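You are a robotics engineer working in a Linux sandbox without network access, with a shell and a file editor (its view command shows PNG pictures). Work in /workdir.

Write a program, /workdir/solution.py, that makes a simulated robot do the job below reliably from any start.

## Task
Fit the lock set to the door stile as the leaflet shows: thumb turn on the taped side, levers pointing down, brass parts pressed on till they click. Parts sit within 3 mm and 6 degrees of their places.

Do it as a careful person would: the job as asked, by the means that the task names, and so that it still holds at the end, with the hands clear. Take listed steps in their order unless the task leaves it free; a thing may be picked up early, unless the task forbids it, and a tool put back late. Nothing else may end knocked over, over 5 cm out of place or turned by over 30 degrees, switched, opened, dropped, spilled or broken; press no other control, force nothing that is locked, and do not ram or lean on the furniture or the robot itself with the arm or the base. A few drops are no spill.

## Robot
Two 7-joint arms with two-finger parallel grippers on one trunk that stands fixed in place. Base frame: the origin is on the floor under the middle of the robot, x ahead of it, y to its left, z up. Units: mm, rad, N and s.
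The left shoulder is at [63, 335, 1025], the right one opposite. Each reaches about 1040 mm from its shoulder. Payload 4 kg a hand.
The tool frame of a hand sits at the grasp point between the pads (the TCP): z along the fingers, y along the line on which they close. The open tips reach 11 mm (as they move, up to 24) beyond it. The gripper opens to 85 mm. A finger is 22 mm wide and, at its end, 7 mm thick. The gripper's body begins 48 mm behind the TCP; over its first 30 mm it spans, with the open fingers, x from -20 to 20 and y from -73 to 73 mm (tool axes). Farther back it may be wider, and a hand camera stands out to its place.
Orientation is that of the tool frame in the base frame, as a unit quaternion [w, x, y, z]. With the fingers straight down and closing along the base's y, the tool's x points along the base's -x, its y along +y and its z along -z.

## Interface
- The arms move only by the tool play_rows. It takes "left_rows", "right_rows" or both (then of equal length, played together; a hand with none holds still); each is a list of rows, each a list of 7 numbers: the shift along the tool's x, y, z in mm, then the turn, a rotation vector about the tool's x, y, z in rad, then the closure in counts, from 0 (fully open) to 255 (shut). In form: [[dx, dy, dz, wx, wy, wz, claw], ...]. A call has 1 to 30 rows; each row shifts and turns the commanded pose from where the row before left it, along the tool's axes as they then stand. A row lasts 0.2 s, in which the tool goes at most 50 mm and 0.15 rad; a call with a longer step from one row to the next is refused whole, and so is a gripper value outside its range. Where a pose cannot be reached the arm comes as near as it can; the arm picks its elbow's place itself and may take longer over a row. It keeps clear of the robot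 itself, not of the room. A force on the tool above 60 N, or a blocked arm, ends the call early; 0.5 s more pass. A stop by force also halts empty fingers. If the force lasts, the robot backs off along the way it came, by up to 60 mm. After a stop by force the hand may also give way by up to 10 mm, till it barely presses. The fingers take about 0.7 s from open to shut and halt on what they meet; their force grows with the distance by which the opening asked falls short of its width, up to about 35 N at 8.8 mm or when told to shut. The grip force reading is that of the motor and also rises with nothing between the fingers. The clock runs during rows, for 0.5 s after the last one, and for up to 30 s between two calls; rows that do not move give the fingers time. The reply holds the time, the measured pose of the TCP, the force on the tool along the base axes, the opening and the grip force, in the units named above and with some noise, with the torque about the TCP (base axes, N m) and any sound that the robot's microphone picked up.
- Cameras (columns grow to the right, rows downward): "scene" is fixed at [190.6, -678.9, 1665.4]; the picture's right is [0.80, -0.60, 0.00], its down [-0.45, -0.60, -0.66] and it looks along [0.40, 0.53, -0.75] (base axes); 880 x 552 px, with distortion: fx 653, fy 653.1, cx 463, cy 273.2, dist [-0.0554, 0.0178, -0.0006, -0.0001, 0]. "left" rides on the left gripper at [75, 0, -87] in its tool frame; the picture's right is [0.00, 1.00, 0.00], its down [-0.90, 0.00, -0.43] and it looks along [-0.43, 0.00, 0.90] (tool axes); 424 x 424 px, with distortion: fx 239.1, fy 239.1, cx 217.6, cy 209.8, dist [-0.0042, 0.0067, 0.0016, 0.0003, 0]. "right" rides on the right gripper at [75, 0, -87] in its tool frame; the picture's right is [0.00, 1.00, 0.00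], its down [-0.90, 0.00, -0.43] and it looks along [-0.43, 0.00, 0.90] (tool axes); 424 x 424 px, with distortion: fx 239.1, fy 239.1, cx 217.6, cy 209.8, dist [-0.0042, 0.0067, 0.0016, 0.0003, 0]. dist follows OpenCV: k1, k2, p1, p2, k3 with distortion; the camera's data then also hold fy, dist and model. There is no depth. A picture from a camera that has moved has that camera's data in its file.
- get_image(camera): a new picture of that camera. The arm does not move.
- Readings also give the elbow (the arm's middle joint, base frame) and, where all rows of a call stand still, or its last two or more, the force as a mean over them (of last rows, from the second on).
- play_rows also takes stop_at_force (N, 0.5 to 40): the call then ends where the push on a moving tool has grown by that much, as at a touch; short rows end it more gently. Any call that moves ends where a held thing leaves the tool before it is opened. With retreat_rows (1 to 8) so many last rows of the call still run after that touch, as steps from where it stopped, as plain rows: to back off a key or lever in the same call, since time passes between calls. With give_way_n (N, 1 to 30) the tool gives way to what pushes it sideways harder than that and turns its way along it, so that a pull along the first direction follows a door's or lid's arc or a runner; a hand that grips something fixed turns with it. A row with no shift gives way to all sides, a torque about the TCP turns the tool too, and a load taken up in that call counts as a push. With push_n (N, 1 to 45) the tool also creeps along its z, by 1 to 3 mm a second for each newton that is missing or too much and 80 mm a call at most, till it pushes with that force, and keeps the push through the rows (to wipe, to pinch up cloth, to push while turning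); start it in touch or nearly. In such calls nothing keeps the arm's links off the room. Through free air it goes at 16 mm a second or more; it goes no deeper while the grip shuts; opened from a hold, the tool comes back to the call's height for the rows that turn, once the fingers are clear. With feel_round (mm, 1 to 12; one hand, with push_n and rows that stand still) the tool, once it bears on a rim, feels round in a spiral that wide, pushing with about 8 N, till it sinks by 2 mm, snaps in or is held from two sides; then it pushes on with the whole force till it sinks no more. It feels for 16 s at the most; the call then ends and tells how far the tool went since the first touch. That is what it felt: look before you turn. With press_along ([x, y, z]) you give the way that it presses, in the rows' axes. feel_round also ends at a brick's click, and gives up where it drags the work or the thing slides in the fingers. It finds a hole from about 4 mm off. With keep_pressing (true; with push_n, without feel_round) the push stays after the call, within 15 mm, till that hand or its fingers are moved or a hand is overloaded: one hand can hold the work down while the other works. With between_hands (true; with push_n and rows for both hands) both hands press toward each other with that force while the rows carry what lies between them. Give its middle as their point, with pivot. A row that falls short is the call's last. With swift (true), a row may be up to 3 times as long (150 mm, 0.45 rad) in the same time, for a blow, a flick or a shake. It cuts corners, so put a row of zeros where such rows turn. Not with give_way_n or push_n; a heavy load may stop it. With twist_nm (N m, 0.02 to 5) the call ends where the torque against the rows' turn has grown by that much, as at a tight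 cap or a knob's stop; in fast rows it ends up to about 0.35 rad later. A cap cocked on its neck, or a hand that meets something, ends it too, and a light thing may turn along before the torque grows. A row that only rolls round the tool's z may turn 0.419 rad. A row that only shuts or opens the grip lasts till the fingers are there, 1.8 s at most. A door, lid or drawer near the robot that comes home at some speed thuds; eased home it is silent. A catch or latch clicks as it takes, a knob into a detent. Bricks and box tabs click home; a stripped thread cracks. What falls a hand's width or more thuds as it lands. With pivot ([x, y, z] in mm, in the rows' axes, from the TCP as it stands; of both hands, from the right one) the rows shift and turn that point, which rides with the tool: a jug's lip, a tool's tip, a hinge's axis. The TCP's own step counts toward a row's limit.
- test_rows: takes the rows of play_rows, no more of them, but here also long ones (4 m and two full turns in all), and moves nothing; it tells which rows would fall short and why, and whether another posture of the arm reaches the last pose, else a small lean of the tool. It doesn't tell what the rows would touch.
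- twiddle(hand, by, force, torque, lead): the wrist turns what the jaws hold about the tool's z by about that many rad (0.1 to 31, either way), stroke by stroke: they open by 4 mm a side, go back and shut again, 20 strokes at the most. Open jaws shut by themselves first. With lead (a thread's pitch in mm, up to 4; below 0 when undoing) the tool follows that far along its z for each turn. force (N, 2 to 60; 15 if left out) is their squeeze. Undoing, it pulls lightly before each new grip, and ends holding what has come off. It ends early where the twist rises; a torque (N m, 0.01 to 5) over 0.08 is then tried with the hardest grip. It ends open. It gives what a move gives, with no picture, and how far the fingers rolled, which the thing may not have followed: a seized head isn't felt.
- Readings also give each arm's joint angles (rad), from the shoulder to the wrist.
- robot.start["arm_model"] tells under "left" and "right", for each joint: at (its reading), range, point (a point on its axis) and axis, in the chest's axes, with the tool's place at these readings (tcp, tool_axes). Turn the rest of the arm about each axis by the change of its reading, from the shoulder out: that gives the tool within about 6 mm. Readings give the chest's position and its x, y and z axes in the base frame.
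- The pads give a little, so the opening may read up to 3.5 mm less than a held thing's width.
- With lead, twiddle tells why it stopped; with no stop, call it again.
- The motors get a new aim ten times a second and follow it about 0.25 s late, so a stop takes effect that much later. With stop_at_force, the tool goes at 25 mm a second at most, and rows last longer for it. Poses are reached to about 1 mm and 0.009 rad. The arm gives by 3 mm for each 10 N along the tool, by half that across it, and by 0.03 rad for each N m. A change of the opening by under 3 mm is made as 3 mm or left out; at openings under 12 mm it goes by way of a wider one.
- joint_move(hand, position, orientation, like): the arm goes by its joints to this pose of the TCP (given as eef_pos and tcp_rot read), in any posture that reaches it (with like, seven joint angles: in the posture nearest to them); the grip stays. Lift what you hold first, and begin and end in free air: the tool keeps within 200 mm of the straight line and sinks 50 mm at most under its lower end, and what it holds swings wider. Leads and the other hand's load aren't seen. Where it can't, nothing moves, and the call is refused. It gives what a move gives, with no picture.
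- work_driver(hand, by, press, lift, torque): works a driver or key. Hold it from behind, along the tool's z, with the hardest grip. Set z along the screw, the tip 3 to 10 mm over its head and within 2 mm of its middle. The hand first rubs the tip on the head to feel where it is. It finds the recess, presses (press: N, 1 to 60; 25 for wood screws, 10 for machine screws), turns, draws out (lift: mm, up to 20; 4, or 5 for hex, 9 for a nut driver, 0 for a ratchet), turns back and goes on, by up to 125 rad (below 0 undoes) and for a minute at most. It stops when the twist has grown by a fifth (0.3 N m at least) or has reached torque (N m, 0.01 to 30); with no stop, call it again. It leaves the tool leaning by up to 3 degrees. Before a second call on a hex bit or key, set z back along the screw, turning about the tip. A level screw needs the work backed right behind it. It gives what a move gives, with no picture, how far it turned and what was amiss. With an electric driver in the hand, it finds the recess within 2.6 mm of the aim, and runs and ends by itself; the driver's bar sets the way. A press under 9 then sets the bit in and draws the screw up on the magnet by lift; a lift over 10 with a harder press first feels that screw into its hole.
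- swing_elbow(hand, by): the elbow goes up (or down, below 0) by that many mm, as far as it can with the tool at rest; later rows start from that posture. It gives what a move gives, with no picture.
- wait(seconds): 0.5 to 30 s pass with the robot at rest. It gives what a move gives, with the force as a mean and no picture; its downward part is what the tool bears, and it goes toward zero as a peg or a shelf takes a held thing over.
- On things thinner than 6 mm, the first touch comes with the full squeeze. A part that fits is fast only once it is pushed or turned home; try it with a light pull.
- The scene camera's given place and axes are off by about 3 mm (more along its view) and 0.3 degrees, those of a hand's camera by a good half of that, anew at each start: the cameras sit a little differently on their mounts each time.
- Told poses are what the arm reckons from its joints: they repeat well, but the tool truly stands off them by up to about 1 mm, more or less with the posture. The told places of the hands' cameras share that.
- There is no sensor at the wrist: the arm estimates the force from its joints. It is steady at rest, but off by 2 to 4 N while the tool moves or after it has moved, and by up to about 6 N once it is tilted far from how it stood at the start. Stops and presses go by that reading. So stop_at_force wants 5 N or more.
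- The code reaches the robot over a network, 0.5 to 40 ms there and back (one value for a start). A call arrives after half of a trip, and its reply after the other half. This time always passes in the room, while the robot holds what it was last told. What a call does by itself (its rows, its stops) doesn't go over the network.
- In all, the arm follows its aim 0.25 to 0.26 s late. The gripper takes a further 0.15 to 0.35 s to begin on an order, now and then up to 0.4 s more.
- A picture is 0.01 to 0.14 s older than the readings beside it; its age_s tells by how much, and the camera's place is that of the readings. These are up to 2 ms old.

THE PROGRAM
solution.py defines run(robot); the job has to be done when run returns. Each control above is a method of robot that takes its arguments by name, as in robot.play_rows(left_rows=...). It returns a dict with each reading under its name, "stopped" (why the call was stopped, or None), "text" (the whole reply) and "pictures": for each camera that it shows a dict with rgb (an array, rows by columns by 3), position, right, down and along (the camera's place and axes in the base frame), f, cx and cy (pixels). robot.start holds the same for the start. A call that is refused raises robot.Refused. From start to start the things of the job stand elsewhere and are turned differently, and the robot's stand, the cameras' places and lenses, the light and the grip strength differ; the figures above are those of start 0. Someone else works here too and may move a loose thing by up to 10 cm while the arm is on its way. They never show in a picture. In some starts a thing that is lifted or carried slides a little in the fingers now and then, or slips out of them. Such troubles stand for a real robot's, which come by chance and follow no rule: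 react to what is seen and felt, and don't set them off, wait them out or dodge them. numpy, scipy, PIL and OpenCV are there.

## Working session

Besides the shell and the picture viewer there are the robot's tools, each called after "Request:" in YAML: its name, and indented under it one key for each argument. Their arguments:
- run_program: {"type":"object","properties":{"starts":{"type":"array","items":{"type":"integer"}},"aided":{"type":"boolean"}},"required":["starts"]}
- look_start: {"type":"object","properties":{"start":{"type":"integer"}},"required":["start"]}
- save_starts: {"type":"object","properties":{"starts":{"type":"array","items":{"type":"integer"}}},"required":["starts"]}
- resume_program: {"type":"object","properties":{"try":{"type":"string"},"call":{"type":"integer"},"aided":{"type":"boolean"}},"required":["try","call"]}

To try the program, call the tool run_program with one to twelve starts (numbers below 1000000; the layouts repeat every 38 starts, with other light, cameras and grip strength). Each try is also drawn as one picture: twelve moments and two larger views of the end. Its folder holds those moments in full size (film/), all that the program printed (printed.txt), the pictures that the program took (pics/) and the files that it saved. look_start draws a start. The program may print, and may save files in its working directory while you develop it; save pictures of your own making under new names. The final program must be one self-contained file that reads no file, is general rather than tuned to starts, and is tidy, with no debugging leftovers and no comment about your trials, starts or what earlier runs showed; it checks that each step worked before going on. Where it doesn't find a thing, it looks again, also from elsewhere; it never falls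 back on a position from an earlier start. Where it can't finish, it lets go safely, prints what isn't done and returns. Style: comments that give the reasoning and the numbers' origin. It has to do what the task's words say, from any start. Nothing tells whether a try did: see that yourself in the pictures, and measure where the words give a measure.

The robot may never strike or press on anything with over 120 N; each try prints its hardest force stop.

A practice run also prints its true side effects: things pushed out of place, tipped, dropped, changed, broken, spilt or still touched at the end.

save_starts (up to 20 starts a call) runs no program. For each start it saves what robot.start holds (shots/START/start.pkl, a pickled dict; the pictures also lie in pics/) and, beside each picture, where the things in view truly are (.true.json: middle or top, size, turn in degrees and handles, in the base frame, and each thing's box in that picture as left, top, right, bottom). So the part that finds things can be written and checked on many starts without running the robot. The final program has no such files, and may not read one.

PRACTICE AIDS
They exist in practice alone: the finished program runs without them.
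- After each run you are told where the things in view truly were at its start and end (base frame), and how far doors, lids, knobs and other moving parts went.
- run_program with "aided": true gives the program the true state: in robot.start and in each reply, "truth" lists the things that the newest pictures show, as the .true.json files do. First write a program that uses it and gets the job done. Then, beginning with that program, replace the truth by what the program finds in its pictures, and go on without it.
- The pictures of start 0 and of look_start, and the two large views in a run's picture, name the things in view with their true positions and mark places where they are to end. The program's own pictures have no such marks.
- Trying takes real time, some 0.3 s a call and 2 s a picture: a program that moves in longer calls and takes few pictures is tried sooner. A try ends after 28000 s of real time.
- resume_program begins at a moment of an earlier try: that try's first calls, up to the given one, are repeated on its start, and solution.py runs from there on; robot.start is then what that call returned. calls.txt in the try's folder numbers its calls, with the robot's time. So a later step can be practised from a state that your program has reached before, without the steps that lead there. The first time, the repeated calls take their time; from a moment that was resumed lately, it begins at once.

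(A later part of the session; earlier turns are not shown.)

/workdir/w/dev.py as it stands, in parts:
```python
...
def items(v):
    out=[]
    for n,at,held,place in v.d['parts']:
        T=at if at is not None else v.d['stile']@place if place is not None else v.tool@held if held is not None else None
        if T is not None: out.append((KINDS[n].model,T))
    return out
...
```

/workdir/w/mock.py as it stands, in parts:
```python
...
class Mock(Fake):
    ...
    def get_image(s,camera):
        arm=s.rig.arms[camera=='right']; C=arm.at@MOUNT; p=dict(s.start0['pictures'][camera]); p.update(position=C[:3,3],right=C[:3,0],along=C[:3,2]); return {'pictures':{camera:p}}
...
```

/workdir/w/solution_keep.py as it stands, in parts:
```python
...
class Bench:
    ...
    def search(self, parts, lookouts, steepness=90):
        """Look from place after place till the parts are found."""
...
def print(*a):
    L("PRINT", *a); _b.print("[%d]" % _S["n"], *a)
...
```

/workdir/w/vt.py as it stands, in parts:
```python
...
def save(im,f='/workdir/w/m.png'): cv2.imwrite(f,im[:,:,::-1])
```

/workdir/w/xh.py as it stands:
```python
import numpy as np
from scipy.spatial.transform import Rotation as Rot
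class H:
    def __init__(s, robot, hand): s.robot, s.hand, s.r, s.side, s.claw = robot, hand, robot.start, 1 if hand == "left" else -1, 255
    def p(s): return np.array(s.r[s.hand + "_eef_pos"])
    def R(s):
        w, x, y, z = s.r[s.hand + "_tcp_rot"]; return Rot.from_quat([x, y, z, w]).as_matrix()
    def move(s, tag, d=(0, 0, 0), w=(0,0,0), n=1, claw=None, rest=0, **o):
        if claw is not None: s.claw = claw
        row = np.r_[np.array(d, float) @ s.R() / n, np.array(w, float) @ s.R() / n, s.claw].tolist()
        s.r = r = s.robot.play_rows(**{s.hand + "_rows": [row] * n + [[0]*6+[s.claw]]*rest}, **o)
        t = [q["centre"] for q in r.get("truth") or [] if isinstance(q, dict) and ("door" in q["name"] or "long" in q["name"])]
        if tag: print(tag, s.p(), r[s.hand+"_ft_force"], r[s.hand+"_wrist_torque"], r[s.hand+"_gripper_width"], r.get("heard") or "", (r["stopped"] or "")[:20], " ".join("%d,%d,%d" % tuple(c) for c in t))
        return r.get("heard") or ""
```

Request:
resume_program:
  try: "032_start534"
  call: 840
  aided: true

```text
start 534: the program ran to its end; ended at 1308 s after 28 calls; force stops 0; side effects: none; picture: runs/036_start534/film.png
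truly, at the start (base frame, mm): mortise lock middle [733.0, 217.0, 799.0], turned -101.0 degrees; long spindle middle [504.0, -424.0, 764.0], turned -112.0 degrees; short spindle middle [448.0, -401.0, 763.0], turned -112.0 degrees; lock faceplate middle [559.0, -446.0, 761.0], turned -22.0 degrees; lever rose middle [586.0, 210.0, 745.0], turned 59.0 degrees; lever rose middle [640.0, -174.0, 745.0], turned -175.0 degrees; red indicator middle [474.0, 366.0, 750.0], turned -160.0 degrees; thumb turn middle [420.0, -286.0, 758.0], turned -97.0 degrees; door lever middle [586.0, 44.0, 749.0], turned 150.0 degrees; door lever middle [526.0, -187.0, 749.0], turned -147.0 degrees
truly, at the end (base frame, mm): mortise lock middle [620.0, -50.0, 887.0], turned -90.0 degrees; long spindle middle [581.0, -54.0, 863.0], turned 90.0 degrees; lock faceplate middle [620.0, -50.0, 919.0], turned -90.0 degrees; lever rose middle [581.0, -23.0, 863.0], turned -180.0 degrees; lever rose middle [581.0, -77.0, 863.0], turned -180.0 degrees; red indicator middle [659.0, -17.0, 863.0], turned -180.0 degrees; thumb turn middle [659.0, -91.0, 863.0], turned 15.0 degrees; door lever middle [581.0, -111.0, 818.0], turned 179.0 degrees; door lever middle [527.0, 69.0, 749.0], turned -85.0 degrees; lock holder middle [733.0, 217.0, 760.0], turned -101.0 degrees
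8, -0.05, 0.09] 18.8 pop  581,-111,818 583,24,817
in [582.5  30.9 860.9] [-1.7, -2.0, -0.7] [0.23, 0.15, 0.15] 18.8   581,-111,818 583,14,817
open [582.7  30.9 861.3] [-0.4, -2.4, -0.6] [0.25, 0.19, 0.02] 31.2   581,-111,818 537,72,756
rest [582.7  30.9 861.2] [-0.4, -2.5, -0.7] [0.25, 0.19, 0.02] 31.2   581,-111,818 527,69,749
back [582.9  81.  861. ] [-2.2, -3.5, 0.3] [0.36, -0.11, 0.38] 31.2   581,-111,818 527,69,749
fwd [582.1  67.  857.6] [-2.2, -2.3, 1.3] [0.43, -0.11, 0.43] 0.0   581,-54,863 581,-111,818 527,69,749
push [582.6  64.7 857.7] [-0.7, -1.8, -0.6] [0.3, 0.01, 0.27] 0.0   581,-54,863 581,-111,818 527,69,749
push [583.   63.5 857.7] [0.2, -2.6, -1.4] [0.22, 0.09, 0.02] 0.0   581,-54,863 581,-111,818 527,69,749
push [582.9  61.  857.6] [-0.5, -0.5, -1.3] [0.22, 0.06, 0.25] 0.0   581,-54,863 581,-111,818 527,69,749
push [582.8  58.9 857.7] [0.4, -1.0, 0.2] [0.26, 0.01, 0.07] 0.0   581,-54,863 581,-111,818 527,69,749
push [582.8  57.3 857.7] [-0.5, -0.9, -0.2] [0.19, 0.06, 0.06] 0.0   581,-54,863 581,-111,818 527,69,749
push [582.7  55.1 858.7] [-0.4, -1.4, -0.9] [0.09, 0.1, 0.13] 0.0   581,-54,863 581,-111,818 527,69,749
push [583.1  53.4 858.5] [-0.5, -1.5, -0.3] [0.24, 0.1, 0.16] 0.0   581,-54,863 581,-111,818 527,69,749
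push [583.   51.2 858.5] [-0.5, -1.2, -0.5] [0.26, 0.13, 0.15] 0.0   581,-54,863 581,-111,818 527,69,749
push [583.   49.6 858.4] [0.3, -1.7, 0.0] [0.37, 0.17, 0.05] 0.0   581,-54,863 581,-111,818 527,69,749
push [583.  47. 858.] [-0.7, -0.8, 0.1] [0.29, 0.04, 0.3] 0.0   581,-54,863 581,-111,818 527,69,749
ease [582.7  49.9 858.2] [-0.1, -0.7, 0.7] [0.31, 0.07, 0.05] 0.0   581,-54,863 581,-111,818 527,69,749
ease [582.6  51.2 858.2] [0.7, -1.0, 1.2] [0.38, 0.02, -0.04] 0.0   581,-54,863 581,-111,818 527,69,749
ease [582.7  53.5 858.2] [0.3, -2.8, 1.2] [0.5, -0.04, 0.0] 0.0   581,-54,863 581,-111,818 527,69,749
ease [582.5  54.8 858.3] [-0.2, -3.3, 0.3] [0.39, -0.02, 0.09] 0.0   581,-54,863 581,-111,818 527,69,749
ease [582.7  57.3 858.6] [0.1, -2.9, 0.5] [0.51, 0.02, 0.06] 0.0   581,-54,863 581,-111,818 527,69,749
ease [582.4  58.8 858.4] [-0.6, -3.6, 1.2] [0.61, 0.01, 0.16] 0.0   581,-54,863 581,-111,818 527,69,749
ease [582.6  61.1 857.5] [-0.4, -3.2, 0.8] [0.46, -0.03, 0.17] 0.0   581,-54,863 581,-111,818 527,69,749
ease [582.3  62.8 857.6] [-0.7, -3.1, 0.4] [0.46, -0.1, 0.3] 0.0   581,-54,863 581,-111,818 527,69,749
back [582.5  92.9 858.1] [-0.5, -2.0, 0.4] [0.33, -0.13, 0.16] 0.0   581,-54,863 581,-111,818 527,69,749
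```

```bash
cd /workdir; cat w/xh.py > solution.py; cat >> solution.py <<'E'
def run(robot):
    h = H(robot, "left"); robot.get_image(camera="scene")
    c = lambda w: int(round(255*(1-w/85)))
    h.move("", (0, 14, 0), n=7, rest=2)
    h.move("in", (0, 30.5-h.p()[1], 0), n=6, rest=2)
    for w in (16, 16.5, 17, 17.4, 17.7, 18):
        h.move("", claw=c(10))
        h.move("open %.1f" % w, claw=c(w)); h.move("", n=4); print(h.r["left_gripper_force"])
    h.move("", claw=255)
    h.move("out", (0, 60, 0), n=7, rest=2)
    robot.get_image(camera="left");robot.get_image(camera="right")
    h.move("open", claw=c(31))
    robot.get_image(camera="scene")
    h.move("rest", n=3)
E
```

```text
(no output)
```

Request:
resume_program:
  try: "032_start534"
  call: 840
  aided: true

```text
start 534: the program ran to its end; ended at 1307 s after 28 calls; force stops 0; side effects: none; picture: runs/037_start534/film.png
truly, at the start (base frame, mm): mortise lock middle [733.0, 217.0, 799.0], turned -101.0 degrees; long spindle middle [504.0, -424.0, 764.0], turned -112.0 degrees; short spindle middle [448.0, -401.0, 763.0], turned -112.0 degrees; lock faceplate middle [559.0, -446.0, 761.0], turned -22.0 degrees; lever rose middle [586.0, 210.0, 745.0], turned 59.0 degrees; lever rose middle [640.0, -174.0, 745.0], turned -175.0 degrees; red indicator middle [474.0, 366.0, 750.0], turned -160.0 degrees; thumb turn middle [420.0, -286.0, 758.0], turned -97.0 degrees; door lever middle [586.0, 44.0, 749.0], turned 150.0 degrees; door lever middle [526.0, -187.0, 749.0], turned -147.0 degrees
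truly, at the end (base frame, mm): mortise lock middle [620.0, -50.0, 887.0], turned -90.0 degrees; long spindle middle [581.0, -54.0, 863.0], turned 90.0 degrees; lock faceplate middle [620.0, -50.0, 919.0], turned -90.0 degrees; lever rose middle [581.0, -23.0, 863.0], turned -180.0 degrees; lever rose middle [581.0, -77.0, 863.0], turned -180.0 degrees; red indicator middle [659.0, -17.0, 863.0], turned -180.0 degrees; thumb turn middle [659.0, -91.0, 863.0], turned 15.0 degrees; door lever middle [581.0, -111.0, 818.0], turned 179.0 degrees; door lever middle [624.0, 74.0, 749.0], turned -86.0 degrees; lock holder middle [733.0, 217.0, 760.0], turned -101.0 degrees
in [582.5  30.9 860.9] [-1.7, -2.0, -0.7] [0.23, 0.15, 0.15] 18.8   581,-111,818 583,14,817
open 16.0 [582.3  30.9 860.7] [-1.5, -2.2, -0.9] [0.19, 0.16, 0.14] 18.8   581,-111,818 583,14,817
19.7
open 16.5 [582.3  30.9 861.2] [-1.3, -2.3, -0.4] [0.26, 0.15, 0.16] 18.8   581,-111,818 583,14,817
19.5
open 17.0 [582.3  30.8 860.6] [-1.2, -2.4, -0.7] [0.22, 0.15, 0.17] 18.8   581,-111,818 583,14,817
19.3
open 17.4 [582.4  30.8 860.8] [-0.6, -2.2, -1.1] [0.2, 0.07, 0.12] 18.8   581,-111,818 583,13,817
18.9
open 17.7 [582.4  30.8 860.9] [-0.8, -1.9, -1.3] [0.19, 0.11, 0.1] 18.8   581,-111,818 583,13,817
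18.1
open 18.0 [582.7  30.8 861.2] [-1.7, -3.4, -0.5] [0.29, 0.02, 0.27] 17.6   581,-111,818 623,74,750
0.1
out [582.5  91.2 861. ] [-1.1, -3.7, 0.1] [0.28, -0.11, 0.27] 0.0   581,-111,818 624,74,749
open [582.5  91.2 861. ] [-0.8, -3.8, 0.1] [0.28, -0.09, 0.23] 30.8   581,-54,863 581,-111,818 624,74,749
rest [582.5  91.1 861. ] [-1.2, -3.8, 0.1] [0.28, -0.11, 0.28] 30.8   581,-54,863 581,-111,818 624,74,749
```

```bash
cd /workdir; cat w/xh.py > solution.py; cat >> solution.py <<'E'
def run(robot):
    h = H(robot, "left"); robot.get_image(camera="scene")
    c = lambda w: int(round(255*(1-w/85)))
    h.move("", (0, 14, 0), n=7, rest=2)
    h.move("out", (0, 60, 0), n=7, rest=2)
    robot.get_image(camera="left");robot.get_image(camera="right")
    robot.get_image(camera="scene")
    h.move("open", claw=c(31))
    robot.get_image(camera="left");robot.get_image(camera="right")
    robot.get_image(camera="scene")
    h.move("rest", n=3)
E
```

```text
(no output)
```

Request:
resume_program:
  try: "032_start534"
  call: 840
  aided: true

```text
start 534: the program ran to its end; ended at 1282 s after 11 calls; force stops 0; side effects: none; picture: runs/038_start534/film.png
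truly, at the start (base frame, mm): mortise lock middle [733.0, 217.0, 799.0], turned -101.0 degrees; long spindle middle [504.0, -424.0, 764.0], turned -112.0 degrees; short spindle middle [448.0, -401.0, 763.0], turned -112.0 degrees; lock faceplate middle [559.0, -446.0, 761.0], turned -22.0 degrees; lever rose middle [586.0, 210.0, 745.0], turned 59.0 degrees; lever rose middle [640.0, -174.0, 745.0], turned -175.0 degrees; red indicator middle [474.0, 366.0, 750.0], turned -160.0 degrees; thumb turn middle [420.0, -286.0, 758.0], turned -97.0 degrees; door lever middle [586.0, 44.0, 749.0], turned 150.0 degrees; door lever middle [526.0, -187.0, 749.0], turned -147.0 degrees
truly, at the end (base frame, mm): mortise lock middle [620.0, -50.0, 887.0], turned -90.0 degrees; long spindle middle [581.0, -50.0, 863.0], turned 90.0 degrees; lock faceplate middle [620.0, -50.0, 919.0], turned -90.0 degrees; lever rose middle [581.0, -23.0, 863.0], turned -180.0 degrees; lever rose middle [581.0, -77.0, 863.0], turned -180.0 degrees; red indicator middle [659.0, -17.0, 863.0], turned -180.0 degrees; thumb turn middle [659.0, -91.0, 863.0], turned 15.0 degrees; door lever middle [581.0, -111.0, 818.0], turned 179.0 degrees; door lever middle [569.0, 39.0, 749.0], turned 57.0 degrees; lock holder middle [733.0, 217.0, 760.0], turned -101.0 degrees
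out [582.7 101.2 861.1] [-1.7, -3.4, -0.1] [0.36, -0.11, 0.23] 18.8   581,-111,818 583,85,817
open [582.7 101.2 861.2] [-0.4, -3.0, -0.5] [0.3, 0.02, 0.05] 31.2   581,-50,863 581,-111,818 558,38,753
rest [582.7 101.2 861. ] [-0.6, -2.9, -0.6] [0.29, 0.01, 0.06] 31.2   581,-50,863 581,-111,818 569,39,749
```

```bash
cd /workdir; cat w/xh.py > solution.py; cat >> solution.py <<'E'
def run(robot):
    h = H(robot, "left")
    c = lambda w: int(round(255*(1-w/85)))
    robot.get_image(camera="left");robot.get_image(camera="right"); robot.get_image(camera="scene")
    h.move("", (0, 14, 0), n=7, rest=2)
    robot.get_image(camera="left");robot.get_image(camera="right"); robot.get_image(camera="scene")
    for dx in (-1,-1,-1,-1,4,1,1,1,-5):
        h.move("x", (dx, 0, 0), n=1, rest=3)
    for dz in (-1,-1,-1,4,1,1,-3):
        h.move("z", (0, 0, dz), n=1, rest=3)
    h.move("open", claw=c(31))
    h.move("rest", n=3)
E
```

```text
(no output)
```

Request:
resume_program:
  try: "032_start534"
  call: 840
  aided: true

```text
start 534: the program ran to its end; ended at 1302 s after 25 calls; force stops 0; side effects: none; picture: runs/039_start534/film.png
truly, at the start (base frame, mm): mortise lock middle [733.0, 217.0, 799.0], turned -101.0 degrees; long spindle middle [504.0, -424.0, 764.0], turned -112.0 degrees; short spindle middle [448.0, -401.0, 763.0], turned -112.0 degrees; lock faceplate middle [559.0, -446.0, 761.0], turned -22.0 degrees; lever rose middle [586.0, 210.0, 745.0], turned 59.0 degrees; lever rose middle [640.0, -174.0, 745.0], turned -175.0 degrees; red indicator middle [474.0, 366.0, 750.0], turned -160.0 degrees; thumb turn middle [420.0, -286.0, 758.0], turned -97.0 degrees; door lever middle [586.0, 44.0, 749.0], turned 150.0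 degrees; door lever middle [526.0, -187.0, 749.0], turned -147.0 degrees
truly, at the end (base frame, mm): mortise lock middle [620.0, -50.0, 887.0], turned -90.0 degrees; long spindle middle [581.0, -50.0, 863.0], turned 90.0 degrees; lock faceplate middle [620.0, -50.0, 919.0], turned -90.0 degrees; lever rose middle [581.0, -23.0, 863.0], turned -180.0 degrees; lever rose middle [581.0, -77.0, 863.0], turned -180.0 degrees; red indicator middle [659.0, -17.0, 863.0], turned -180.0 degrees; thumb turn middle [659.0, -91.0, 863.0], turned 15.0 degrees; door lever middle [581.0, -111.0, 818.0], turned 179.0 degrees; door lever middle [636.0, 81.0, 749.0], turned -99.0 degrees; lock holder middle [733.0, 217.0, 760.0], turned -101.0 degrees
x [581.9  41.9 860.6] [-0.3, -2.5, -0.1] [0.31, 0.04, 0.16] 18.8   581,-49,863 581,-111,818 582,25,817
x [580.6  41.7 861.3] [-0.4, -2.7, 0.0] [0.43, 0.03, 0.12] 18.8   581,-49,863 581,-111,818 581,25,818
x [580.6  41.6 861. ] [-0.3, -2.4, 0.0] [0.39, 0.02, 0.14] 18.8   581,-49,863 581,-111,818 581,25,817
x [580.1  41.2 860.9] [1.9, -2.8, -0.2] [0.36, 0.02, 0.28] 18.8   581,-49,863 581,-111,818 581,25,817
x [582.5  41.5 861.2] [-2.5, -2.9, -0.1] [0.23, -0.06, 0.24] 18.8   581,-50,863 581,-111,818 583,25,817
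x [582.9  41.5 861. ] [-3.6, -2.5, -0.2] [0.19, -0.02, 0.11] 18.8   581,-50,863 581,-111,818 583,25,817
x [583.4  41.1 860.8] [-5.2, -1.0, 0.1] [0.13, -0.05, 0.15] 18.8   581,-50,863 581,-111,818 583,24,817
x [583.5  41.  860.8] [-5.9, -1.4, 0.2] [0.14, -0.05, 0.12] 18.8   581,-50,863 581,-111,818 584,24,817
x [580.7  41.2 861. ] [-0.8, -3.0, 0.0] [0.42, -0.01, 0.23] 18.8   581,-50,863 581,-111,818 581,25,817
z [581.1  41.3 860.1] [-0.3, -3.2, 0.5] [0.42, 0.05, 0.21] 18.8   581,-50,863 581,-111,818 581,24,816
z [581.2  41.3 859.8] [-0.3, -3.3, 2.9] [0.32, 0.06, 0.2] 18.8   581,-50,863 581,-111,818 581,24,816
z [581.2  41.3 859.7] [-0.3, -3.1, 3.8] [0.3, 0.07, 0.18] 18.8   581,-50,863 581,-111,818 581,24,816
z [580.9  41.5 861.8] [-0.4, -2.7, 0.3] [0.39, 0.02, 0.05] 18.8   581,-50,863 581,-111,818 581,25,818
z [581.3  41.3 862.5] [-0.4, -2.3, 0.2] [0.38, 0.08, 0.1] 18.8   581,-50,863 581,-111,818 581,25,819
z [581.3  41.2 862.9] [-0.1, -2.2, 0.0] [0.56, 0.12, 0.06] 18.8   581,-50,863 581,-111,818 582,25,819
z [581.3  41.1 861.7] [-0.5, -1.8, 0.4] [0.3, -0.01, 0.07] 18.8   581,-50,863 581,-111,818 582,24,818
open [581.3  41.1 861.7] [0.0, -1.4, 0.4] [0.35, 0.02, 0.03] 31.2   581,-50,863 581,-111,818 636,81,749
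rest [581.3  41.1 861.7] [-0.1, -1.7, 0.7] [0.4, 0.02, 0.04] 31.2   581,-50,863 581,-111,818 636,81,749
```

```bash
cd /workdir; grep -H -E "PRINT.*(lever)" runs/0[23]*/log.txt | cut -c1-130 | tr -s ' ' | head -40; echo; grep -H -E " pop " runs/0[23]*/log.txt | cut -d: -f1 | uniq -c
```

```text
runs/020_start500/log.txt:1229 1520 PRINT Not done: faceplate, indicator, thumb turn, right rose, left rose, right lever, left le
runs/020_start502/log.txt: 441 748 PRINT Not done: faceplate, indicator, thumb turn, right rose, left rose, right lever, left le
runs/020_start503/log.txt: 340 686 PRINT Not done: lock, long spindle, short spindle, faceplate, indicator, thumb turn, right ro
runs/020_start504/log.txt: 570 860 PRINT Not done: right rose, left rose, right lever, left lever
runs/020_start505/log.txt: 357 609 PRINT Not done: faceplate, indicator, thumb turn, right rose, left rose, right lever, left le
runs/020_start507/log.txt: 351 575 PRINT Not done: faceplate, indicator, thumb turn, right rose, left rose, right lever, left le
runs/020_start508/log.txt: 315 524 PRINT Not done: faceplate, indicator, thumb turn, right rose, left rose, right lever, left le
runs/020_start510/log.txt:1508 2273 PRINT Stopped: the right lever couldn't be fitted
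runs/020_start510/log.txt:1512 2284 PRINT Not done: right lever, left lever
runs/020_start511/log.txt: 214 389 PRINT Not done: short spindle, faceplate, indicator, thumb turn, right rose, left rose, right
runs/028_start514/log.txt: 559 906 PRINT left lever: it slipped out of the fingers
runs/028_start514/log.txt: 702 1140 PRINT right lever: it slipped out of the fingers
runs/028_start514/log.txt: 754 1241 PRINT right lever: it slipped out of the fingers
runs/028_start518/log.txt: 110 263 PRINT Not done: lock, long spindle, short spindle, faceplate, indicator, thumb turn, right ro
runs/028_start519/log.txt: 317 716 PRINT Not done: long spindle, short spindle, faceplate, indicator, thumb turn, right rose, le
runs/028_start522/log.txt: 686 1108 PRINT left lever: the fingers shut to 0 mm, not to 19
runs/028_start522/log.txt: 709 1137 PRINT left lever: the fingers shut to 0 mm, not to 19
runs/028_start522/log.txt: 724 1159 PRINT left lever: the fingers shut to 0 mm, not to 19
runs/028_start522/log.txt: 746 1187 PRINT left lever: the fingers shut to 0 mm, not to 19
runs/028_start522/log.txt: 761 1208 PRINT left lever: the fingers shut to 0 mm, not to 19
runs/028_start522/log.txt: 776 1230 PRINT left lever: the fingers shut to 0 mm, not to 19
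runs/028_start522/log.txt: 799 1259 PRINT left lever: the fingers shut to 0 mm, not to 19
runs/028_start522/log.txt: 816 1283 PRINT left lever: the fingers shut to 0 mm, not to 19
runs/028_start522/log.txt: 832 1305 PRINT left lever: the fingers shut to 0 mm, not to 19
runs/028_start522/log.txt: 850 1329 PRINT left lever: the fingers shut to 0 mm, not to 19
runs/028_start522/log.txt: 862 1374 PRINT Stopped: the left lever couldn't be fitted
runs/028_start522/log.txt: 864 1390 PRINT Not done: left lever
runs/028_start523/log.txt: 268 522 PRINT Not done: short spindle, faceplate, indicator, thumb turn, right rose, left rose, right
runs/032_start526/log.txt:1024 1634 PRINT Not done: right lever, left lever
runs/032_start529/log.txt: 876 1530 PRINT left lever: it slipped out of the fingers
runs/032_start529/log.txt: 994 1704 PRINT right lever: it slipped out of the fingers
runs/032_start531/log.txt: 525 859 PRINT Not done: right rose, left rose, right lever, left lever
runs/032_start533/log.txt:1583 2658 PRINT Not done: thumb turn, right rose, left rose, right lever, left lever
runs/032_start534/log.txt: 754 1158 PRINT left lever: it slipped out of the fingers
runs/032_start534/log.txt:1103 1745 PRINT left lever: it slipped out of the fingers
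runs/032_start534/log.txt:1665 2712 PRINT Not done: indicator, thumb turn, right lever, left lever

      1 runs/020_start509/log.txt
      1 runs/028_start522/log.txt
      7 runs/032_start526/log.txt
      3 runs/032_start533/log.txt
      6 runs/032_start534/log.txt
```

```bash
cd /workdir; grep -n -A12 "^LEVER\b\|^NECK\|^ROSE" src/d_models.py | head -40; cat w/xh.py > solution.py; cat >> solution.py <<'E'
def run(robot):
    h = H(robot, "left"); robot.get_image(camera="scene")
    c = lambda w: int(round(255*(1-w/85)))
    h.move("rest", n=3)
    h.move("open", claw=c(31))
    h.move("rest", n=10)
    h.move("rest", n=30)
E
```

```text
126:ROSE = [Rod((0, 0, 0), (0, 0, 9.4), 25.1), Ring((0, 0, 10), Z, 6.3)]
127-INDICATOR = [Rod((0, 0, 0), (0, 0, 9.2), 20.1), Rod((0, 0, 9), (0, 0, 20.6), 11.8, rims=(1,)),
128-             Ring((0, 0, 21), Z, 9.3)]
129-THUMB_TURN = [Rod((0, 0, 0), (0, 0, 9.2), 20.1), Rod((0, 0, 9), (0, 0, 19.6), 8.8, rims=(1,)),
130-              Box((-14.7, 14.7), (-3.8, 3.8), (19.6, 36.3))]
131:NECK = 48.2  # from the lever's socket to the axis of its handle
132:LEVER = [Rod((0, 0, 0), (0, 0, 38), 9.4, rims=(0,)), Rod((-11, 0, NECK), (-100, 0, NECK), 9.4, rims=(1,)),
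133-         Rod((0, 0, 36), (-13, 0, NECK + 1), 9.4, drawn=False)]
134-
135-
```

Request:
resume_program:
  try: "028_start515"
  call: 736
  aided: true

```text
start 515: the program ran to its end; ended at 1179 s after 5 calls; force stops 0; side effects: none; picture: runs/040_start515/film.png
truly, at the start (base frame, mm): mortise lock middle [491.0, 349.0, 799.0], turned -61.0 degrees; long spindle middle [563.0, -411.0, 764.0], turned -125.0 degrees; short spindle middle [514.0, -376.0, 763.0], turned -125.0 degrees; lock faceplate middle [612.0, -445.0, 761.0], turned -35.0 degrees; lever rose middle [387.0, -55.0, 745.0], turned 28.0 degrees; lever rose middle [513.0, -152.0, 745.0], turned 127.0 degrees; red indicator middle [610.0, 9.0, 750.0], turned 104.0 degrees; thumb turn middle [384.0, -162.0, 758.0], turned -22.0 degrees; door lever middle [412.0, 85.0, 749.0], turned -172.0 degrees; door lever middle [507.0, -254.0, 749.0], turned -179.0 degrees; lock holder middle [491.0, 349.0, 760.0], turned -61.0 degrees
truly, at the end (base frame, mm): mortise lock middle [570.0, -50.0, 887.0], turned -90.0 degrees; long spindle middle [531.0, -53.0, 863.0], turned 90.0 degrees; lock faceplate middle [570.0, -50.0, 919.0], turned -90.0 degrees; lever rose middle [531.0, -23.0, 863.0], turned -180.0 degrees; lever rose middle [531.0, -77.0, 863.0], turned 0.0 degrees; red indicator middle [609.0, -17.0, 863.0], turned 0.0 degrees; thumb turn middle [609.0, -91.0, 863.0], turned -3.0 degrees; door lever middle [530.0, -111.0, 818.0], turned 180.0 degrees; door lever middle [578.0, 69.0, 749.0], turned -104.0 degrees; lock holder middle [491.0, 349.0, 760.0], turned -61.0 degrees
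rest [530.3  32.  862.5] [-1.5, -0.5, -0.2] [0.57, 0.06, 0.7] 18.7   531,-54,863 530,-111,818 530,15,819
open [529.9  31.3 863.4] [-1.7, -3.4, 0.9] [0.42, -0.01, 0.51] 31.3   531,-53,863 530,-111,818 578,69,749
rest [529.8  31.3 863.5] [-1.8, -3.2, 0.8] [0.39, -0.02, 0.54] 31.3   531,-53,863 530,-111,818 578,69,749
rest [529.8  31.3 863.5] [-1.7, -3.2, 1.1] [0.43, -0.01, 0.51] 31.3   531,-53,863 530,-111,818 578,69,749
```

```bash
cd /workdir; cat w/xh.py > solution.py; cat >> solution.py <<'E'
def run(robot):
    h = H(robot, "left"); robot.get_image(camera="scene")
    c = lambda w: int(round(255*(1-w/85)))
    if abs(h.p()[1]-32)<2:
        h.move("push", (0,-14,0), n=7, rest=2); h.move("ease", (0,9,0), n=4, rest=2)
    R0=h.R()
    for i in range(12):
        r = h.move("dn", (0, 0, -0.45), w=(-0.01,0,0), n=1, rest=2); print("   %.3f" % Rot.from_matrix(h.R()@R0.T).as_rotvec()[0])
        if "pop" in str(r): break
E
```

```text
(no output)
```

Request:
resume_program:
  try: "032_start534"
  call: 840
  aided: true

```text
start 534: the program ran to its end; ended at 1288 s after 13 calls; force stops 0; side effects: ls lever1 is still touched; picture: runs/041_start534/film.png
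truly, at the start (base frame, mm): mortise lock middle [733.0, 217.0, 799.0], turned -101.0 degrees; long spindle middle [504.0, -424.0, 764.0], turned -112.0 degrees; short spindle middle [448.0, -401.0, 763.0], turned -112.0 degrees; lock faceplate middle [559.0, -446.0, 761.0], turned -22.0 degrees; lever rose middle [586.0, 210.0, 745.0], turned 59.0 degrees; lever rose middle [640.0, -174.0, 745.0], turned -175.0 degrees; red indicator middle [474.0, 366.0, 750.0], turned -160.0 degrees; thumb turn middle [420.0, -286.0, 758.0], turned -97.0 degrees; door lever middle [586.0, 44.0, 749.0], turned 150.0 degrees; door lever middle [526.0, -187.0, 749.0], turned -147.0 degrees
truly, at the end (base frame, mm): mortise lock middle [620.0, -50.0, 887.0], turned -90.0 degrees; lock faceplate middle [620.0, -50.0, 919.0], turned -90.0 degrees; lever rose middle [581.0, -23.0, 863.0], turned -180.0 degrees; lever rose middle [581.0, -77.0, 863.0], turned -180.0 degrees; red indicator middle [659.0, -17.0, 863.0], turned -180.0 degrees; thumb turn middle [659.0, -91.0, 863.0], turned 15.0 degrees; door lever middle [581.0, -111.0, 818.0], turned 179.0 degrees; door lever middle [582.0, 11.0, 818.0], turned -1.0 degrees; lock holder middle [733.0, 217.0, 760.0], turned -101.0 degrees; leaflet middle [928.0, -260.0, 873.0], turned -86.0 degrees
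dn [581.8  27.5 861.1] [-3.9, -0.6, 1.5] [0.74, -0.13, 0.33] 18.8   581,-111,818 582,11,818
   -0.004
dn [581.8  27.5 860.8] [-4.1, -0.9, 1.2] [0.52, -0.01, 0.23] 18.8   581,-111,818 582,11,818
   -0.019
dn [581.7  27.5 860.6] [-3.7, -1.2, 1.0] [0.52, 0.07, 0.17] 18.8   581,-111,818 582,11,818
   -0.025
dn [581.8  27.3 860.5] [-4.8, -1.4, 1.2] [0.55, -0.05, 0.4] 18.8   581,-111,818 582,11,818
   -0.030
dn [581.8  27.2 860.2] [-3.9, -0.6, 0.3] [0.45, 0.03, 0.31] 18.8   581,-111,818 582,11,818
   -0.045
dn [581.8  27.2 860. ] [-3.5, -0.7, 0.4] [0.56, 0.04, 0.18] 18.8   581,-111,818 582,11,818
   -0.056
dn [581.5  27.1 859.9] [-3.0, -0.3, 2.2] [0.6, -0.02, 0.16] 18.8   581,-111,818 582,11,818
   -0.063
dn [581.5  27.1 859.6] [-4.9, -0.9, 2.4] [0.49, -0.19, 0.51] 18.8   581,-111,818 582,11,818
   -0.080
dn [581.5  27.  859.5] [-4.9, -0.4, 2.6] [0.49, -0.08, 0.5] 18.8   581,-111,818 582,11,818
   -0.085
dn [581.6  27.1 859.3] [-5.2, -1.3, 3.4] [0.5, -0.17, 0.5] 18.8   581,-111,818 582,11,818
   -0.097
dn [581.6  27.1 859.1] [-3.8, -1.6, 3.8] [0.61, 0.01, 0.24] 18.8   581,-111,818 582,11,818
   -0.106
dn [581.6  27.  858.8] [-3.9, -1.4, 4.4] [0.44, 0.05, 0.1] 18.8   581,-111,818 582,11,818
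   -0.121
```

Request:
resume_program:
  try: "028_start515"
  call: 736
  aided: true

```text
start 515: the program ran to its end; ended at 1185 s after 15 calls; force stops 0; side effects: ls lever1 is still touched; picture: runs/042_start515/film.png
truly, at the start (base frame, mm): mortise lock middle [491.0, 349.0, 799.0], turned -61.0 degrees; long spindle middle [563.0, -411.0, 764.0], turned -125.0 degrees; short spindle middle [514.0, -376.0, 763.0], turned -125.0 degrees; lock faceplate middle [612.0, -445.0, 761.0], turned -35.0 degrees; lever rose middle [387.0, -55.0, 745.0], turned 28.0 degrees; lever rose middle [513.0, -152.0, 745.0], turned 127.0 degrees; red indicator middle [610.0, 9.0, 750.0], turned 104.0 degrees; thumb turn middle [384.0, -162.0, 758.0], turned -22.0 degrees; door lever middle [412.0, 85.0, 749.0], turned -172.0 degrees; door lever middle [507.0, -254.0, 749.0], turned -179.0 degrees; lock holder middle [491.0, 349.0, 760.0], turned -61.0 degrees
truly, at the end (base frame, mm): mortise lock middle [570.0, -50.0, 887.0], turned -90.0 degrees; long spindle middle [531.0, -54.0, 863.0], turned 90.0 degrees; lock faceplate middle [570.0, -50.0, 919.0], turned -90.0 degrees; lever rose middle [531.0, -23.0, 863.0], turned -180.0 degrees; lever rose middle [531.0, -77.0, 863.0], turned 0.0 degrees; red indicator middle [609.0, -17.0, 863.0], turned 0.0 degrees; thumb turn middle [609.0, -91.0, 863.0], turned -3.0 degrees; door lever middle [530.0, -111.0, 818.0], turned 180.0 degrees; door lever middle [530.0, 12.0, 818.0], turned -178.0 degrees; lock holder middle [491.0, 349.0, 760.0], turned -61.0 degrees
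push [531.1  28.8 862. ] [-7.1, 19.4, -1.9] [0.08, 0.05, 0.49] 18.7   531,-54,863 530,-111,818 531,12,819
ease [530.8  29.2 862. ] [-2.4, 4.2, -3.5] [0.13, 0.1, 0.62] 18.7   531,-54,863 530,-111,818 530,12,819
dn [530.7  29.2 861.9] [-1.0, 3.2, -2.7] [0.39, 0.08, 0.51] 18.7   531,-54,863 530,-111,818 530,12,819
   -0.005
dn [530.6  29.2 861.8] [0.0, 3.6, -3.4] [0.46, 0.12, 0.38] 18.7   531,-54,863 530,-111,818 530,12,819
   -0.011
dn [530.6  29.1 861.5] [-0.1, 3.2, -3.7] [0.38, 0.12, 0.47] 18.7   531,-54,863 530,-111,818 530,12,819
   -0.022
dn [530.6  29.1 861. ] [0.3, 3.4, -1.8] [0.41, 0.12, 0.42] 18.7   531,-54,863 530,-111,818 530,12,818
   -0.030
dn [530.6  29.1 860.8] [0.8, 3.4, -1.7] [0.4, 0.11, 0.32] 18.7   531,-54,863 530,-111,818 530,12,818
   -0.038
dn [530.6  29.  860.5] [-1.1, 1.8, -0.3] [0.54, 0.05, 0.56] 18.7   531,-54,863 530,-111,818 530,12,818
   -0.057
dn [530.5  28.9 860.6] [-0.8, 2.1, -0.2] [0.52, 0.05, 0.5] 18.7   531,-54,863 530,-111,818 530,12,818
   -0.060
dn [530.5  28.9 860.4] [-1.0, 0.9, -1.0] [0.48, 0.05, 0.5] 18.7   531,-54,863 530,-111,818 530,12,818
   -0.072
dn [530.5  28.9 860.2] [-0.2, 0.8, -0.6] [0.43, 0.11, 0.42] 18.7   531,-53,863 530,-111,818 530,12,818
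   -0.081
dn [530.4  28.8 859.9] [-0.8, 0.5, 0.5] [0.59, 0.09, 0.51] 18.7   531,-54,863 530,-111,818 530,12,818
   -0.092
dn [530.4  28.8 859.8] [0.2, 1.9, -0.7] [0.37, 0.12, 0.31] 18.7   531,-54,863 530,-111,818 530,12,818
   -0.100
dn [530.4  28.7 859.6] [0.6, 1.0, -0.8] [0.39, 0.15, 0.2] 18.7   531,-54,863 530,-111,818 530,12,818
   -0.111
```

```bash
cd /workdir; cat w/xh.py > solution.py; cat >> solution.py <<'E'
def run(robot):
    h = H(robot, "right"); robot.get_image(camera="scene")
    h.move("rest", n=3)
    for i in range(12):
        if "pop" in str(h.move("ease", (0, -1.5, 0), rest=2)): break
    h.move("rest", n=10)
    h.move("back", (0, -60, 0), n=6, rest=2)
    robot.get_image(camera="right"); robot.get_image(camera="left"); robot.get_image(camera="scene")
    h.move("rest", n=3)
E
```

```text
(no output)
```

Request:
resume_program:
  try: "032_start526"
  call: 752
  aided: true

```text
start 526: the program ran to its end; ended at 1217 s after 18 calls; force stops 0; side effects: none; picture: runs/043_start526/film.png
truly, at the start (base frame, mm): mortise lock middle [683.0, 410.0, 799.0], turned -69.0 degrees; long spindle middle [614.0, -368.0, 764.0], turned -111.0 degrees; short spindle middle [558.0, -347.0, 763.0], turned -111.0 degrees; lock faceplate middle [670.0, -389.0, 761.0], turned -21.0 degrees; lever rose middle [459.0, 324.0, 745.0], turned 8.0 degrees; lever rose middle [796.0, 188.0, 745.0], turned -81.0 degrees; red indicator middle [572.0, 155.0, 750.0], turned -60.0 degrees; thumb turn middle [758.0, -90.0, 758.0], turned -12.0 degrees; door lever middle [583.0, 255.0, 749.0], turned -179.0 degrees; door lever middle [610.0, -85.0, 749.0], turned 157.0 degrees
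truly, at the end (base frame, mm): mortise lock middle [620.0, 50.0, 887.0], turned -90.0 degrees; long spindle middle [581.0, 46.0, 863.0], turned 90.0 degrees; lock faceplate middle [620.0, 50.0, 919.0], turned -90.0 degrees; lever rose middle [581.0, 77.0, 863.0], turned 180.0 degrees; lever rose middle [581.0, 23.0, 863.0], turned 180.0 degrees; red indicator middle [659.0, 83.0, 863.0], turned 180.0 degrees; thumb turn middle [659.0, 9.0, 863.0], turned 2.0 degrees; door lever middle [580.0, -13.0, 816.0], turned 94.0 degrees; door lever middle [580.0, 111.0, 818.0], turned -180.0 degrees; parts rest middle [619.0, -370.0, 750.0], turned -111.0 degrees; leaflet middle [923.0, -133.0, 873.0], turned -90.0 degrees; lock holder middle [683.0, 411.0, 760.0], turned -69.0 degrees
rest [581.4 -58.4 860.6] [-7.6, -24.8, 7.9] [-0.51, 0.05, 0.08] 0.0   581,46,863 581,-9,816 580,111,818
ease [581.4 -58.5 860.6] [-6.5, -22.6, 6.8] [-0.53, 0.05, 0.04] 0.0   581,46,863 581,-9,816 580,111,818
ease [581.4 -58.5 860.6] [-5.1, -20.2, 6.1] [-0.51, 0.03, 0.01] 0.0   581,46,863 581,-9,816 580,111,818
ease [581.4 -58.5 860.6] [-5.5, -19.1, 5.8] [-0.49, 0.03, 0.02] 0.0   581,46,863 581,-9,816 580,111,818
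ease [581.4 -58.5 860.6] [-4.2, -16.8, 5.2] [-0.47, 0.0, -0.01] 0.0   581,46,863 581,-9,816 580,111,818
ease [581.4 -58.6 860.6] [-3.4, -13.5, 4.4] [-0.43, -0.01, -0.03] 0.0   581,46,863 581,-9,816 580,111,818
ease [581.4 -58.7 860.6] [-2.1, -11.1, 3.8] [-0.41, -0.04, -0.06] 0.0   581,46,863 581,-9,816 580,111,818
ease [581.3 -58.7 860.6] [-0.8, -8.7, 3.2] [-0.38, -0.06, -0.08] 0.0   581,46,863 581,-9,816 580,111,818
ease [581.4 -58.7 860.6] [-1.2, -7.7, 2.9] [-0.37, -0.05, -0.08] 0.0   581,46,863 581,-9,816 580,111,818
ease [581.2 -58.8 860.6] [-0.1, -5.3, 2.2] [-0.35, -0.07, -0.1] 0.0   581,46,863 581,-9,816 580,111,818
ease [581.1 -61.1 861.1] [-1.2, -6.0, 3.6] [-0.25, -0.11, -0.2] 0.0 pop  581,46,863 581,-12,817 580,111,818
rest [581.1 -61.  860.9] [-1.2, -5.9, 3.6] [-0.27, -0.1, -0.2] 0.0   581,46,863 581,-12,817 580,111,818
back [ 580.3 -119.2  859.5] [-0.3, -3.0, 0.0] [-0.28, -0.15, -0.02] 0.0   581,46,863 580,-13,816 580,111,818
rest [ 580.2 -119.1  859.5] [-0.2, -3.1, 0.0] [-0.29, -0.14, -0.01] 0.0   581,46,863 580,-13,816 580,111,818
```

```bash
cd /workdir; python - <<'E'
import re,glob,collections,numpy as np
D=collections.defaultdict(list)
for f in glob.glob('runs/0[23]*/log.txt'):
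    step=arm=None
    for l in open(f):
        m=re.search(r'======== (.*) cpu',l)
        if m: step=m.group(1)
        m=re.search(r'insert (left|right)',l)
        if m: arm=m.group(1)
        m=re.search(r'tare -> \[([^\]]*)\] (left|right|\[)',l)
        if m:
            F=[float(x) for x in m.group(1).split()]
            D[(step,arm) if m.group(2)=='[' else ('empty '+('top' if step in('lock','faceplate') else 'side'),m.group(2))].append(F)
for k,v in sorted(D.items()): print(k,len(v),np.mean(v,0).round(1),np.std(v,0).round(1))
E
```

```text
('empty side', 'left') 92 [-0.2 -0.5  0.1] [1.6 1.5 1.7]
('empty side', 'right') 198 [-0.   0.1  0. ] [1.7 2.  2. ]
('empty top', 'left') 2 [-0.2  0.1  1.8] [0.2 0.1 0.8]
('empty top', 'right') 66 [ 0.2 -0.3 -0.4] [1. 1. 1.]
('faceplate', 'left') 1 [-1.1  1.1  0.5] [0. 0. 0.]
('faceplate', 'right') 30 [-0.2 -0.2 -0.9] [1.1 1.  1. ]
('indicator', 'left') 26 [-0.5 -0.1 -0.6] [1.8 1.3 2.1]
('left lever', 'left') 26 [-0.1 -0.8  0.1] [1.6 1.6 1.5]
('left rose', 'left') 23 [-0.2 -0.6 -0.4] [2.  1.7 2.5]
('lock', 'left') 37 [-0.1  0.  -3.7] [1.3 1.2 1.4]
('lock', 'right') 1 [-0.9 -0.9 -3.7] [0. 0. 0.]
('long spindle', 'left') 1 [ 0.8 -0.8 -1.1] [0. 0. 0.]
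('long spindle', 'right') 33 [-0.  -0.3 -0.8] [1.3 1.2 1.1]
('right lever', 'right') 23 [ 0.1  0.5 -0.8] [1.9 2.1 1.8]
('right rose', 'right') 23 [-0.1  0.1 -0.8] [1.8 1.8 1.7]
('short spindle', 'left') 1 [ 0.7 -0.4  1. ] [0. 0. 0.]
('short spindle', 'right') 31 [ 0.2 -0.3 -0.4] [1.3 1.1 1.1]
('thumb turn', 'right') 46 [ 1.3  0.6 -1.6] [1.9 1.4 1.7]
```

```bash
cd /workdir; ls runs/043_start526/pics runs/039_start534/pics; python - <<'E'
from PIL import Image
import glob
fs=sorted(glob.glob('runs/043_start526/pics/*_left.png'))[-1:]+sorted(glob.glob('runs/043_start526/pics/*_right.png'))[-1:]+sorted(glob.glob('runs/039_start534/pics/*_left.png'))[-2:]+sorted(glob.glob('runs/039_start534/pics/*_right.png'))[-2:]
W=Image.new('RGB',(1800,1200))
for i,f in enumerate(fs): W.paste(Image.open(f).resize((600,600),Image.LANCZOS),(600*(i%3),600*(i//3))); print(f)
W.save('w/m.png')
E
```

```text
runs/039_start534/pics:
901_left.json
901_left.png
902_right.json
902_right.png
903_scene.json
903_scene.png
905_left.json
905_left.png
906_right.json
906_right.png
907_scene.json
907_scene.png

runs/043_start526/pics:
809_scene.json
809_scene.png
823_right.json
823_right.png
824_left.json
824_left.png
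825_scene.json
825_scene.png
runs/043_start526/pics/824_left.png
runs/043_start526/pics/823_right.png
runs/039_start534/pics/901_left.png
runs/039_start534/pics/905_left.png
runs/039_start534/pics/902_right.png
runs/039_start534/pics/906_right.png
```

View /workdir/w/m.png

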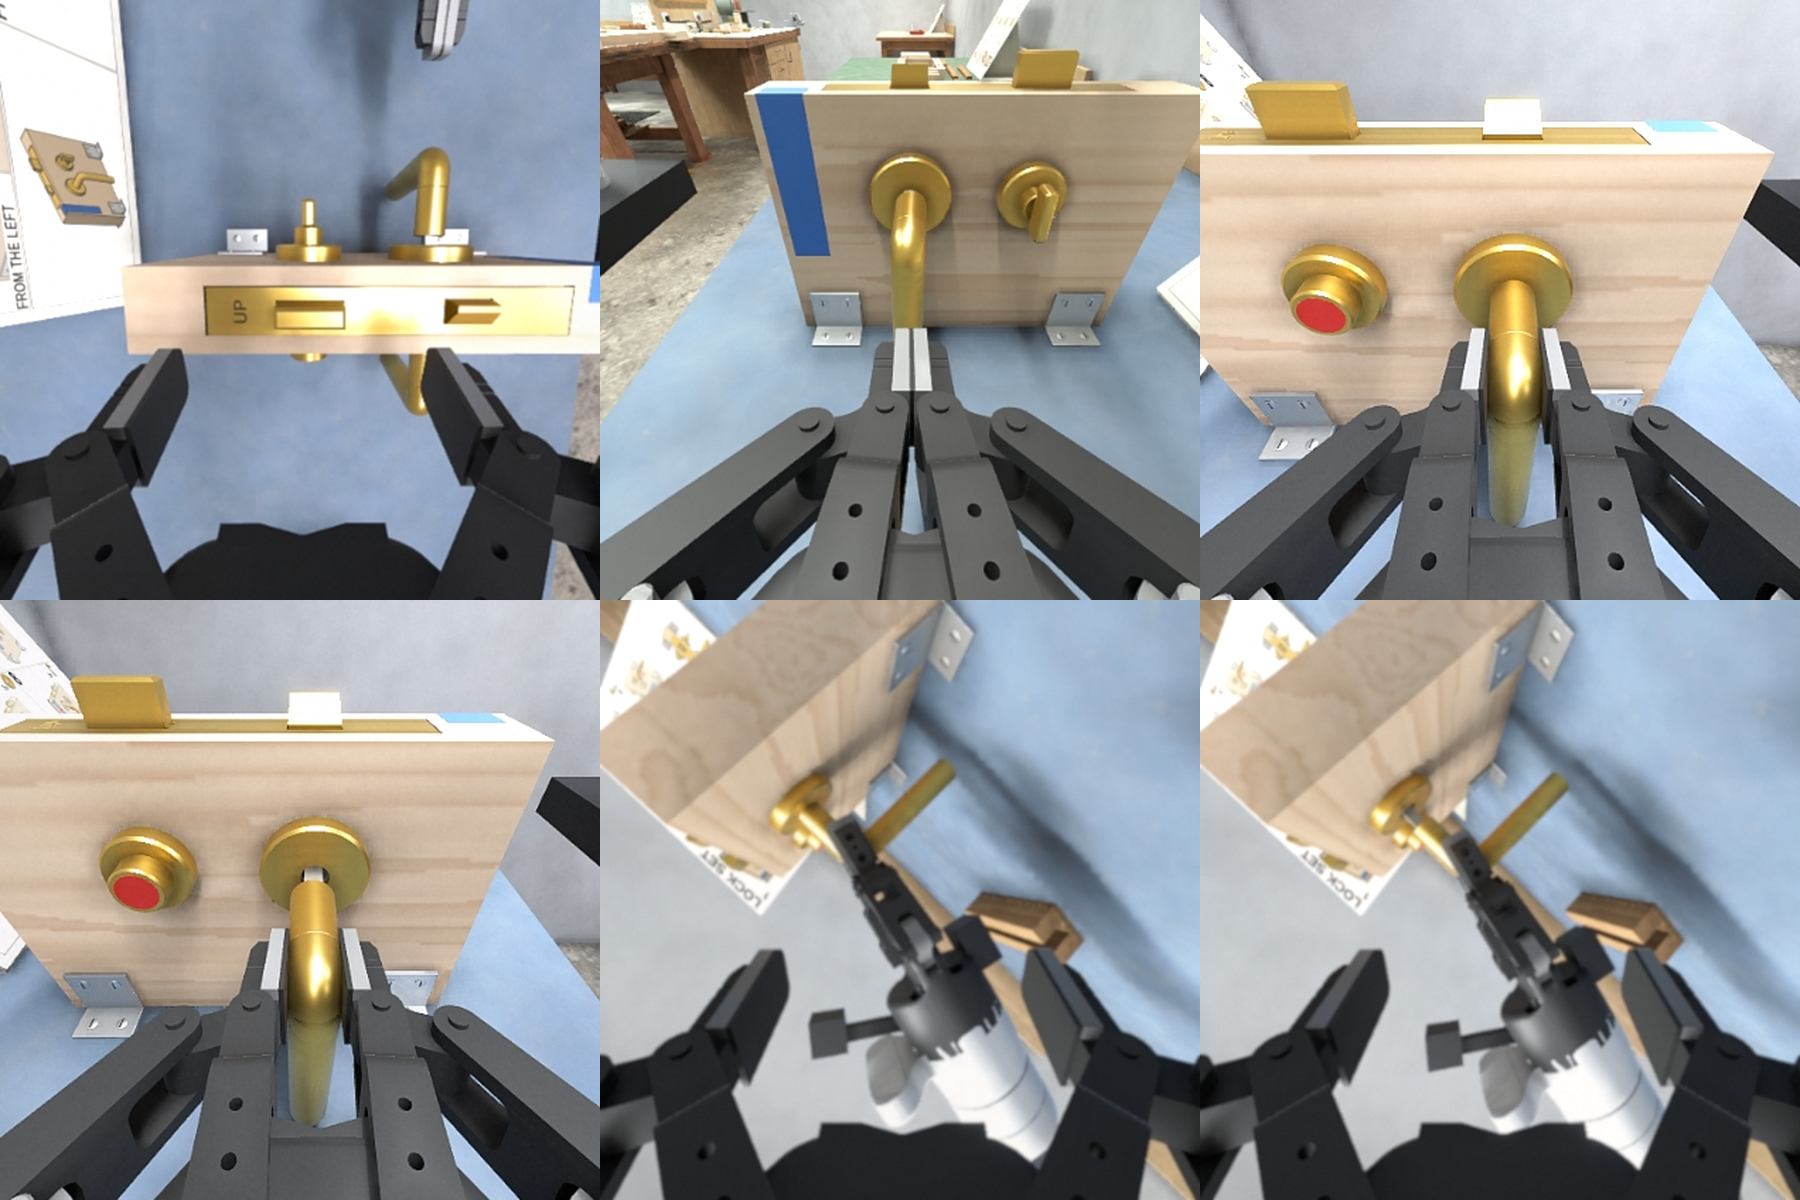

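```bash
cd /workdir; sed -i 's|t = \[q\["centre"\] for|t = [q["centre"]+[q["yaw"],q["tilt"]] for|; s|"%d,%d,%d" % tuple(c)|"%d,%d,%d/%d,%d" % tuple(c)|' w/xh.py; cat w/xh.py > solution.py; cat >> solution.py <<'E'
def run(robot):
    h = H(robot, "right"); robot.get_image(camera="scene")
    h.move("rest", n=3)
    for up in (4, 4, 4):
        h.move("", (0, -25, 0), n=10, rest=2)
        h.move("up", (0, 0, up), n=2, rest=2)
        h.move("push", (0, 25, 0), n=12, rest=2)
    h.move("back", (0, -25, 0), n=12, rest=2)
    h.move("rest", n=10)
E
```

```text
(no output)
```

Request:
resume_program:
  try: "032_start526"
  call: 752
  aided: true

```text
start 526: the program ran to its end; ended at 1228 s after 13 calls; force stops 0; side effects: none; picture: runs/044_start526/film.png
truly, at the start (base frame, mm): mortise lock middle [683.0, 410.0, 799.0], turned -69.0 degrees; long spindle middle [614.0, -368.0, 764.0], turned -111.0 degrees; short spindle middle [558.0, -347.0, 763.0], turned -111.0 degrees; lock faceplate middle [670.0, -389.0, 761.0], turned -21.0 degrees; lever rose middle [459.0, 324.0, 745.0], turned 8.0 degrees; lever rose middle [796.0, 188.0, 745.0], turned -81.0 degrees; red indicator middle [572.0, 155.0, 750.0], turned -60.0 degrees; thumb turn middle [758.0, -90.0, 758.0], turned -12.0 degrees; door lever middle [583.0, 255.0, 749.0], turned -179.0 degrees; door lever middle [610.0, -85.0, 749.0], turned 157.0 degrees
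truly, at the end (base frame, mm): mortise lock middle [620.0, 50.0, 887.0], turned -90.0 degrees; long spindle middle [581.0, 46.0, 863.0], turned 90.0 degrees; lock faceplate middle [620.0, 50.0, 919.0], turned -90.0 degrees; lever rose middle [581.0, 77.0, 863.0], turned 180.0 degrees; lever rose middle [581.0, 23.0, 863.0], turned 180.0 degrees; red indicator middle [659.0, 83.0, 863.0], turned 180.0 degrees; thumb turn middle [659.0, 9.0, 863.0], turned 2.0 degrees; door lever middle [581.0, -11.0, 818.0], turned 179.0 degrees; door lever middle [580.0, 111.0, 818.0], turned -180.0 degrees; parts rest middle [619.0, -370.0, 750.0], turned -111.0 degrees; leaflet middle [923.0, -133.0, 873.0], turned -90.0 degrees; lock holder middle [683.0, 411.0, 760.0], turned -69.0 degrees
rest [581.4 -58.4 860.6] [-7.5, -24.8, 8.0] [-0.52, 0.06, 0.08] 0.0   581,46,863/90,1 581,-9,816/86,93 580,111,818/-180,90
up [580.4 -69.7 862.9] [-2.7, -1.6, -0.2] [-0.3, -0.27, -0.36] 0.0   581,46,863/90,1 581,-13,816/103,92 580,111,818/-180,90
push [581.3 -58.  862.3] [-7.5, -20.3, 3.3] [-0.38, -0.21, -0.17] 0.0 snap  581,46,863/90,0 581,-9,816/92,92 580,111,818/-180,90
up [580.2 -69.9 866.2] [-1.1, -1.2, -1.8] [-0.03, -0.27, -0.14] 0.0   581,46,863/90,0 581,-11,818/179,90 580,111,818/-180,90
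push [580.9 -58.5 865.5] [-11.0, -22.3, 5.0] [-0.57, -0.19, -0.29] 0.0   581,46,863/90,0 581,-11,817/176,90 580,111,818/-180,90
up [580.4 -70.2 868.6] [-1.5, -2.6, 0.3] [-0.28, -0.11, -0.15] 0.0   581,46,863/90,0 581,-11,818/179,90 580,111,818/-180,90
push [581.1 -57.  868.9] [-7.7, -21.0, 5.4] [-0.66, -0.02, 0.05] 0.0   581,46,863/90,0 581,-11,817/177,90 580,111,818/-180,90
back [580.5 -70.4 867.6] [-0.4, -1.2, 0.3] [-0.39, -0.04, -0.02] 0.0   581,46,863/90,0 581,-11,818/179,90 580,111,818/-180,90
rest [580.4 -70.4 867.5] [-0.3, -1.1, 0.3] [-0.4, -0.03, -0.02] 0.0   581,46,863/90,0 581,-11,818/179,90 580,111,818/-180,90
```

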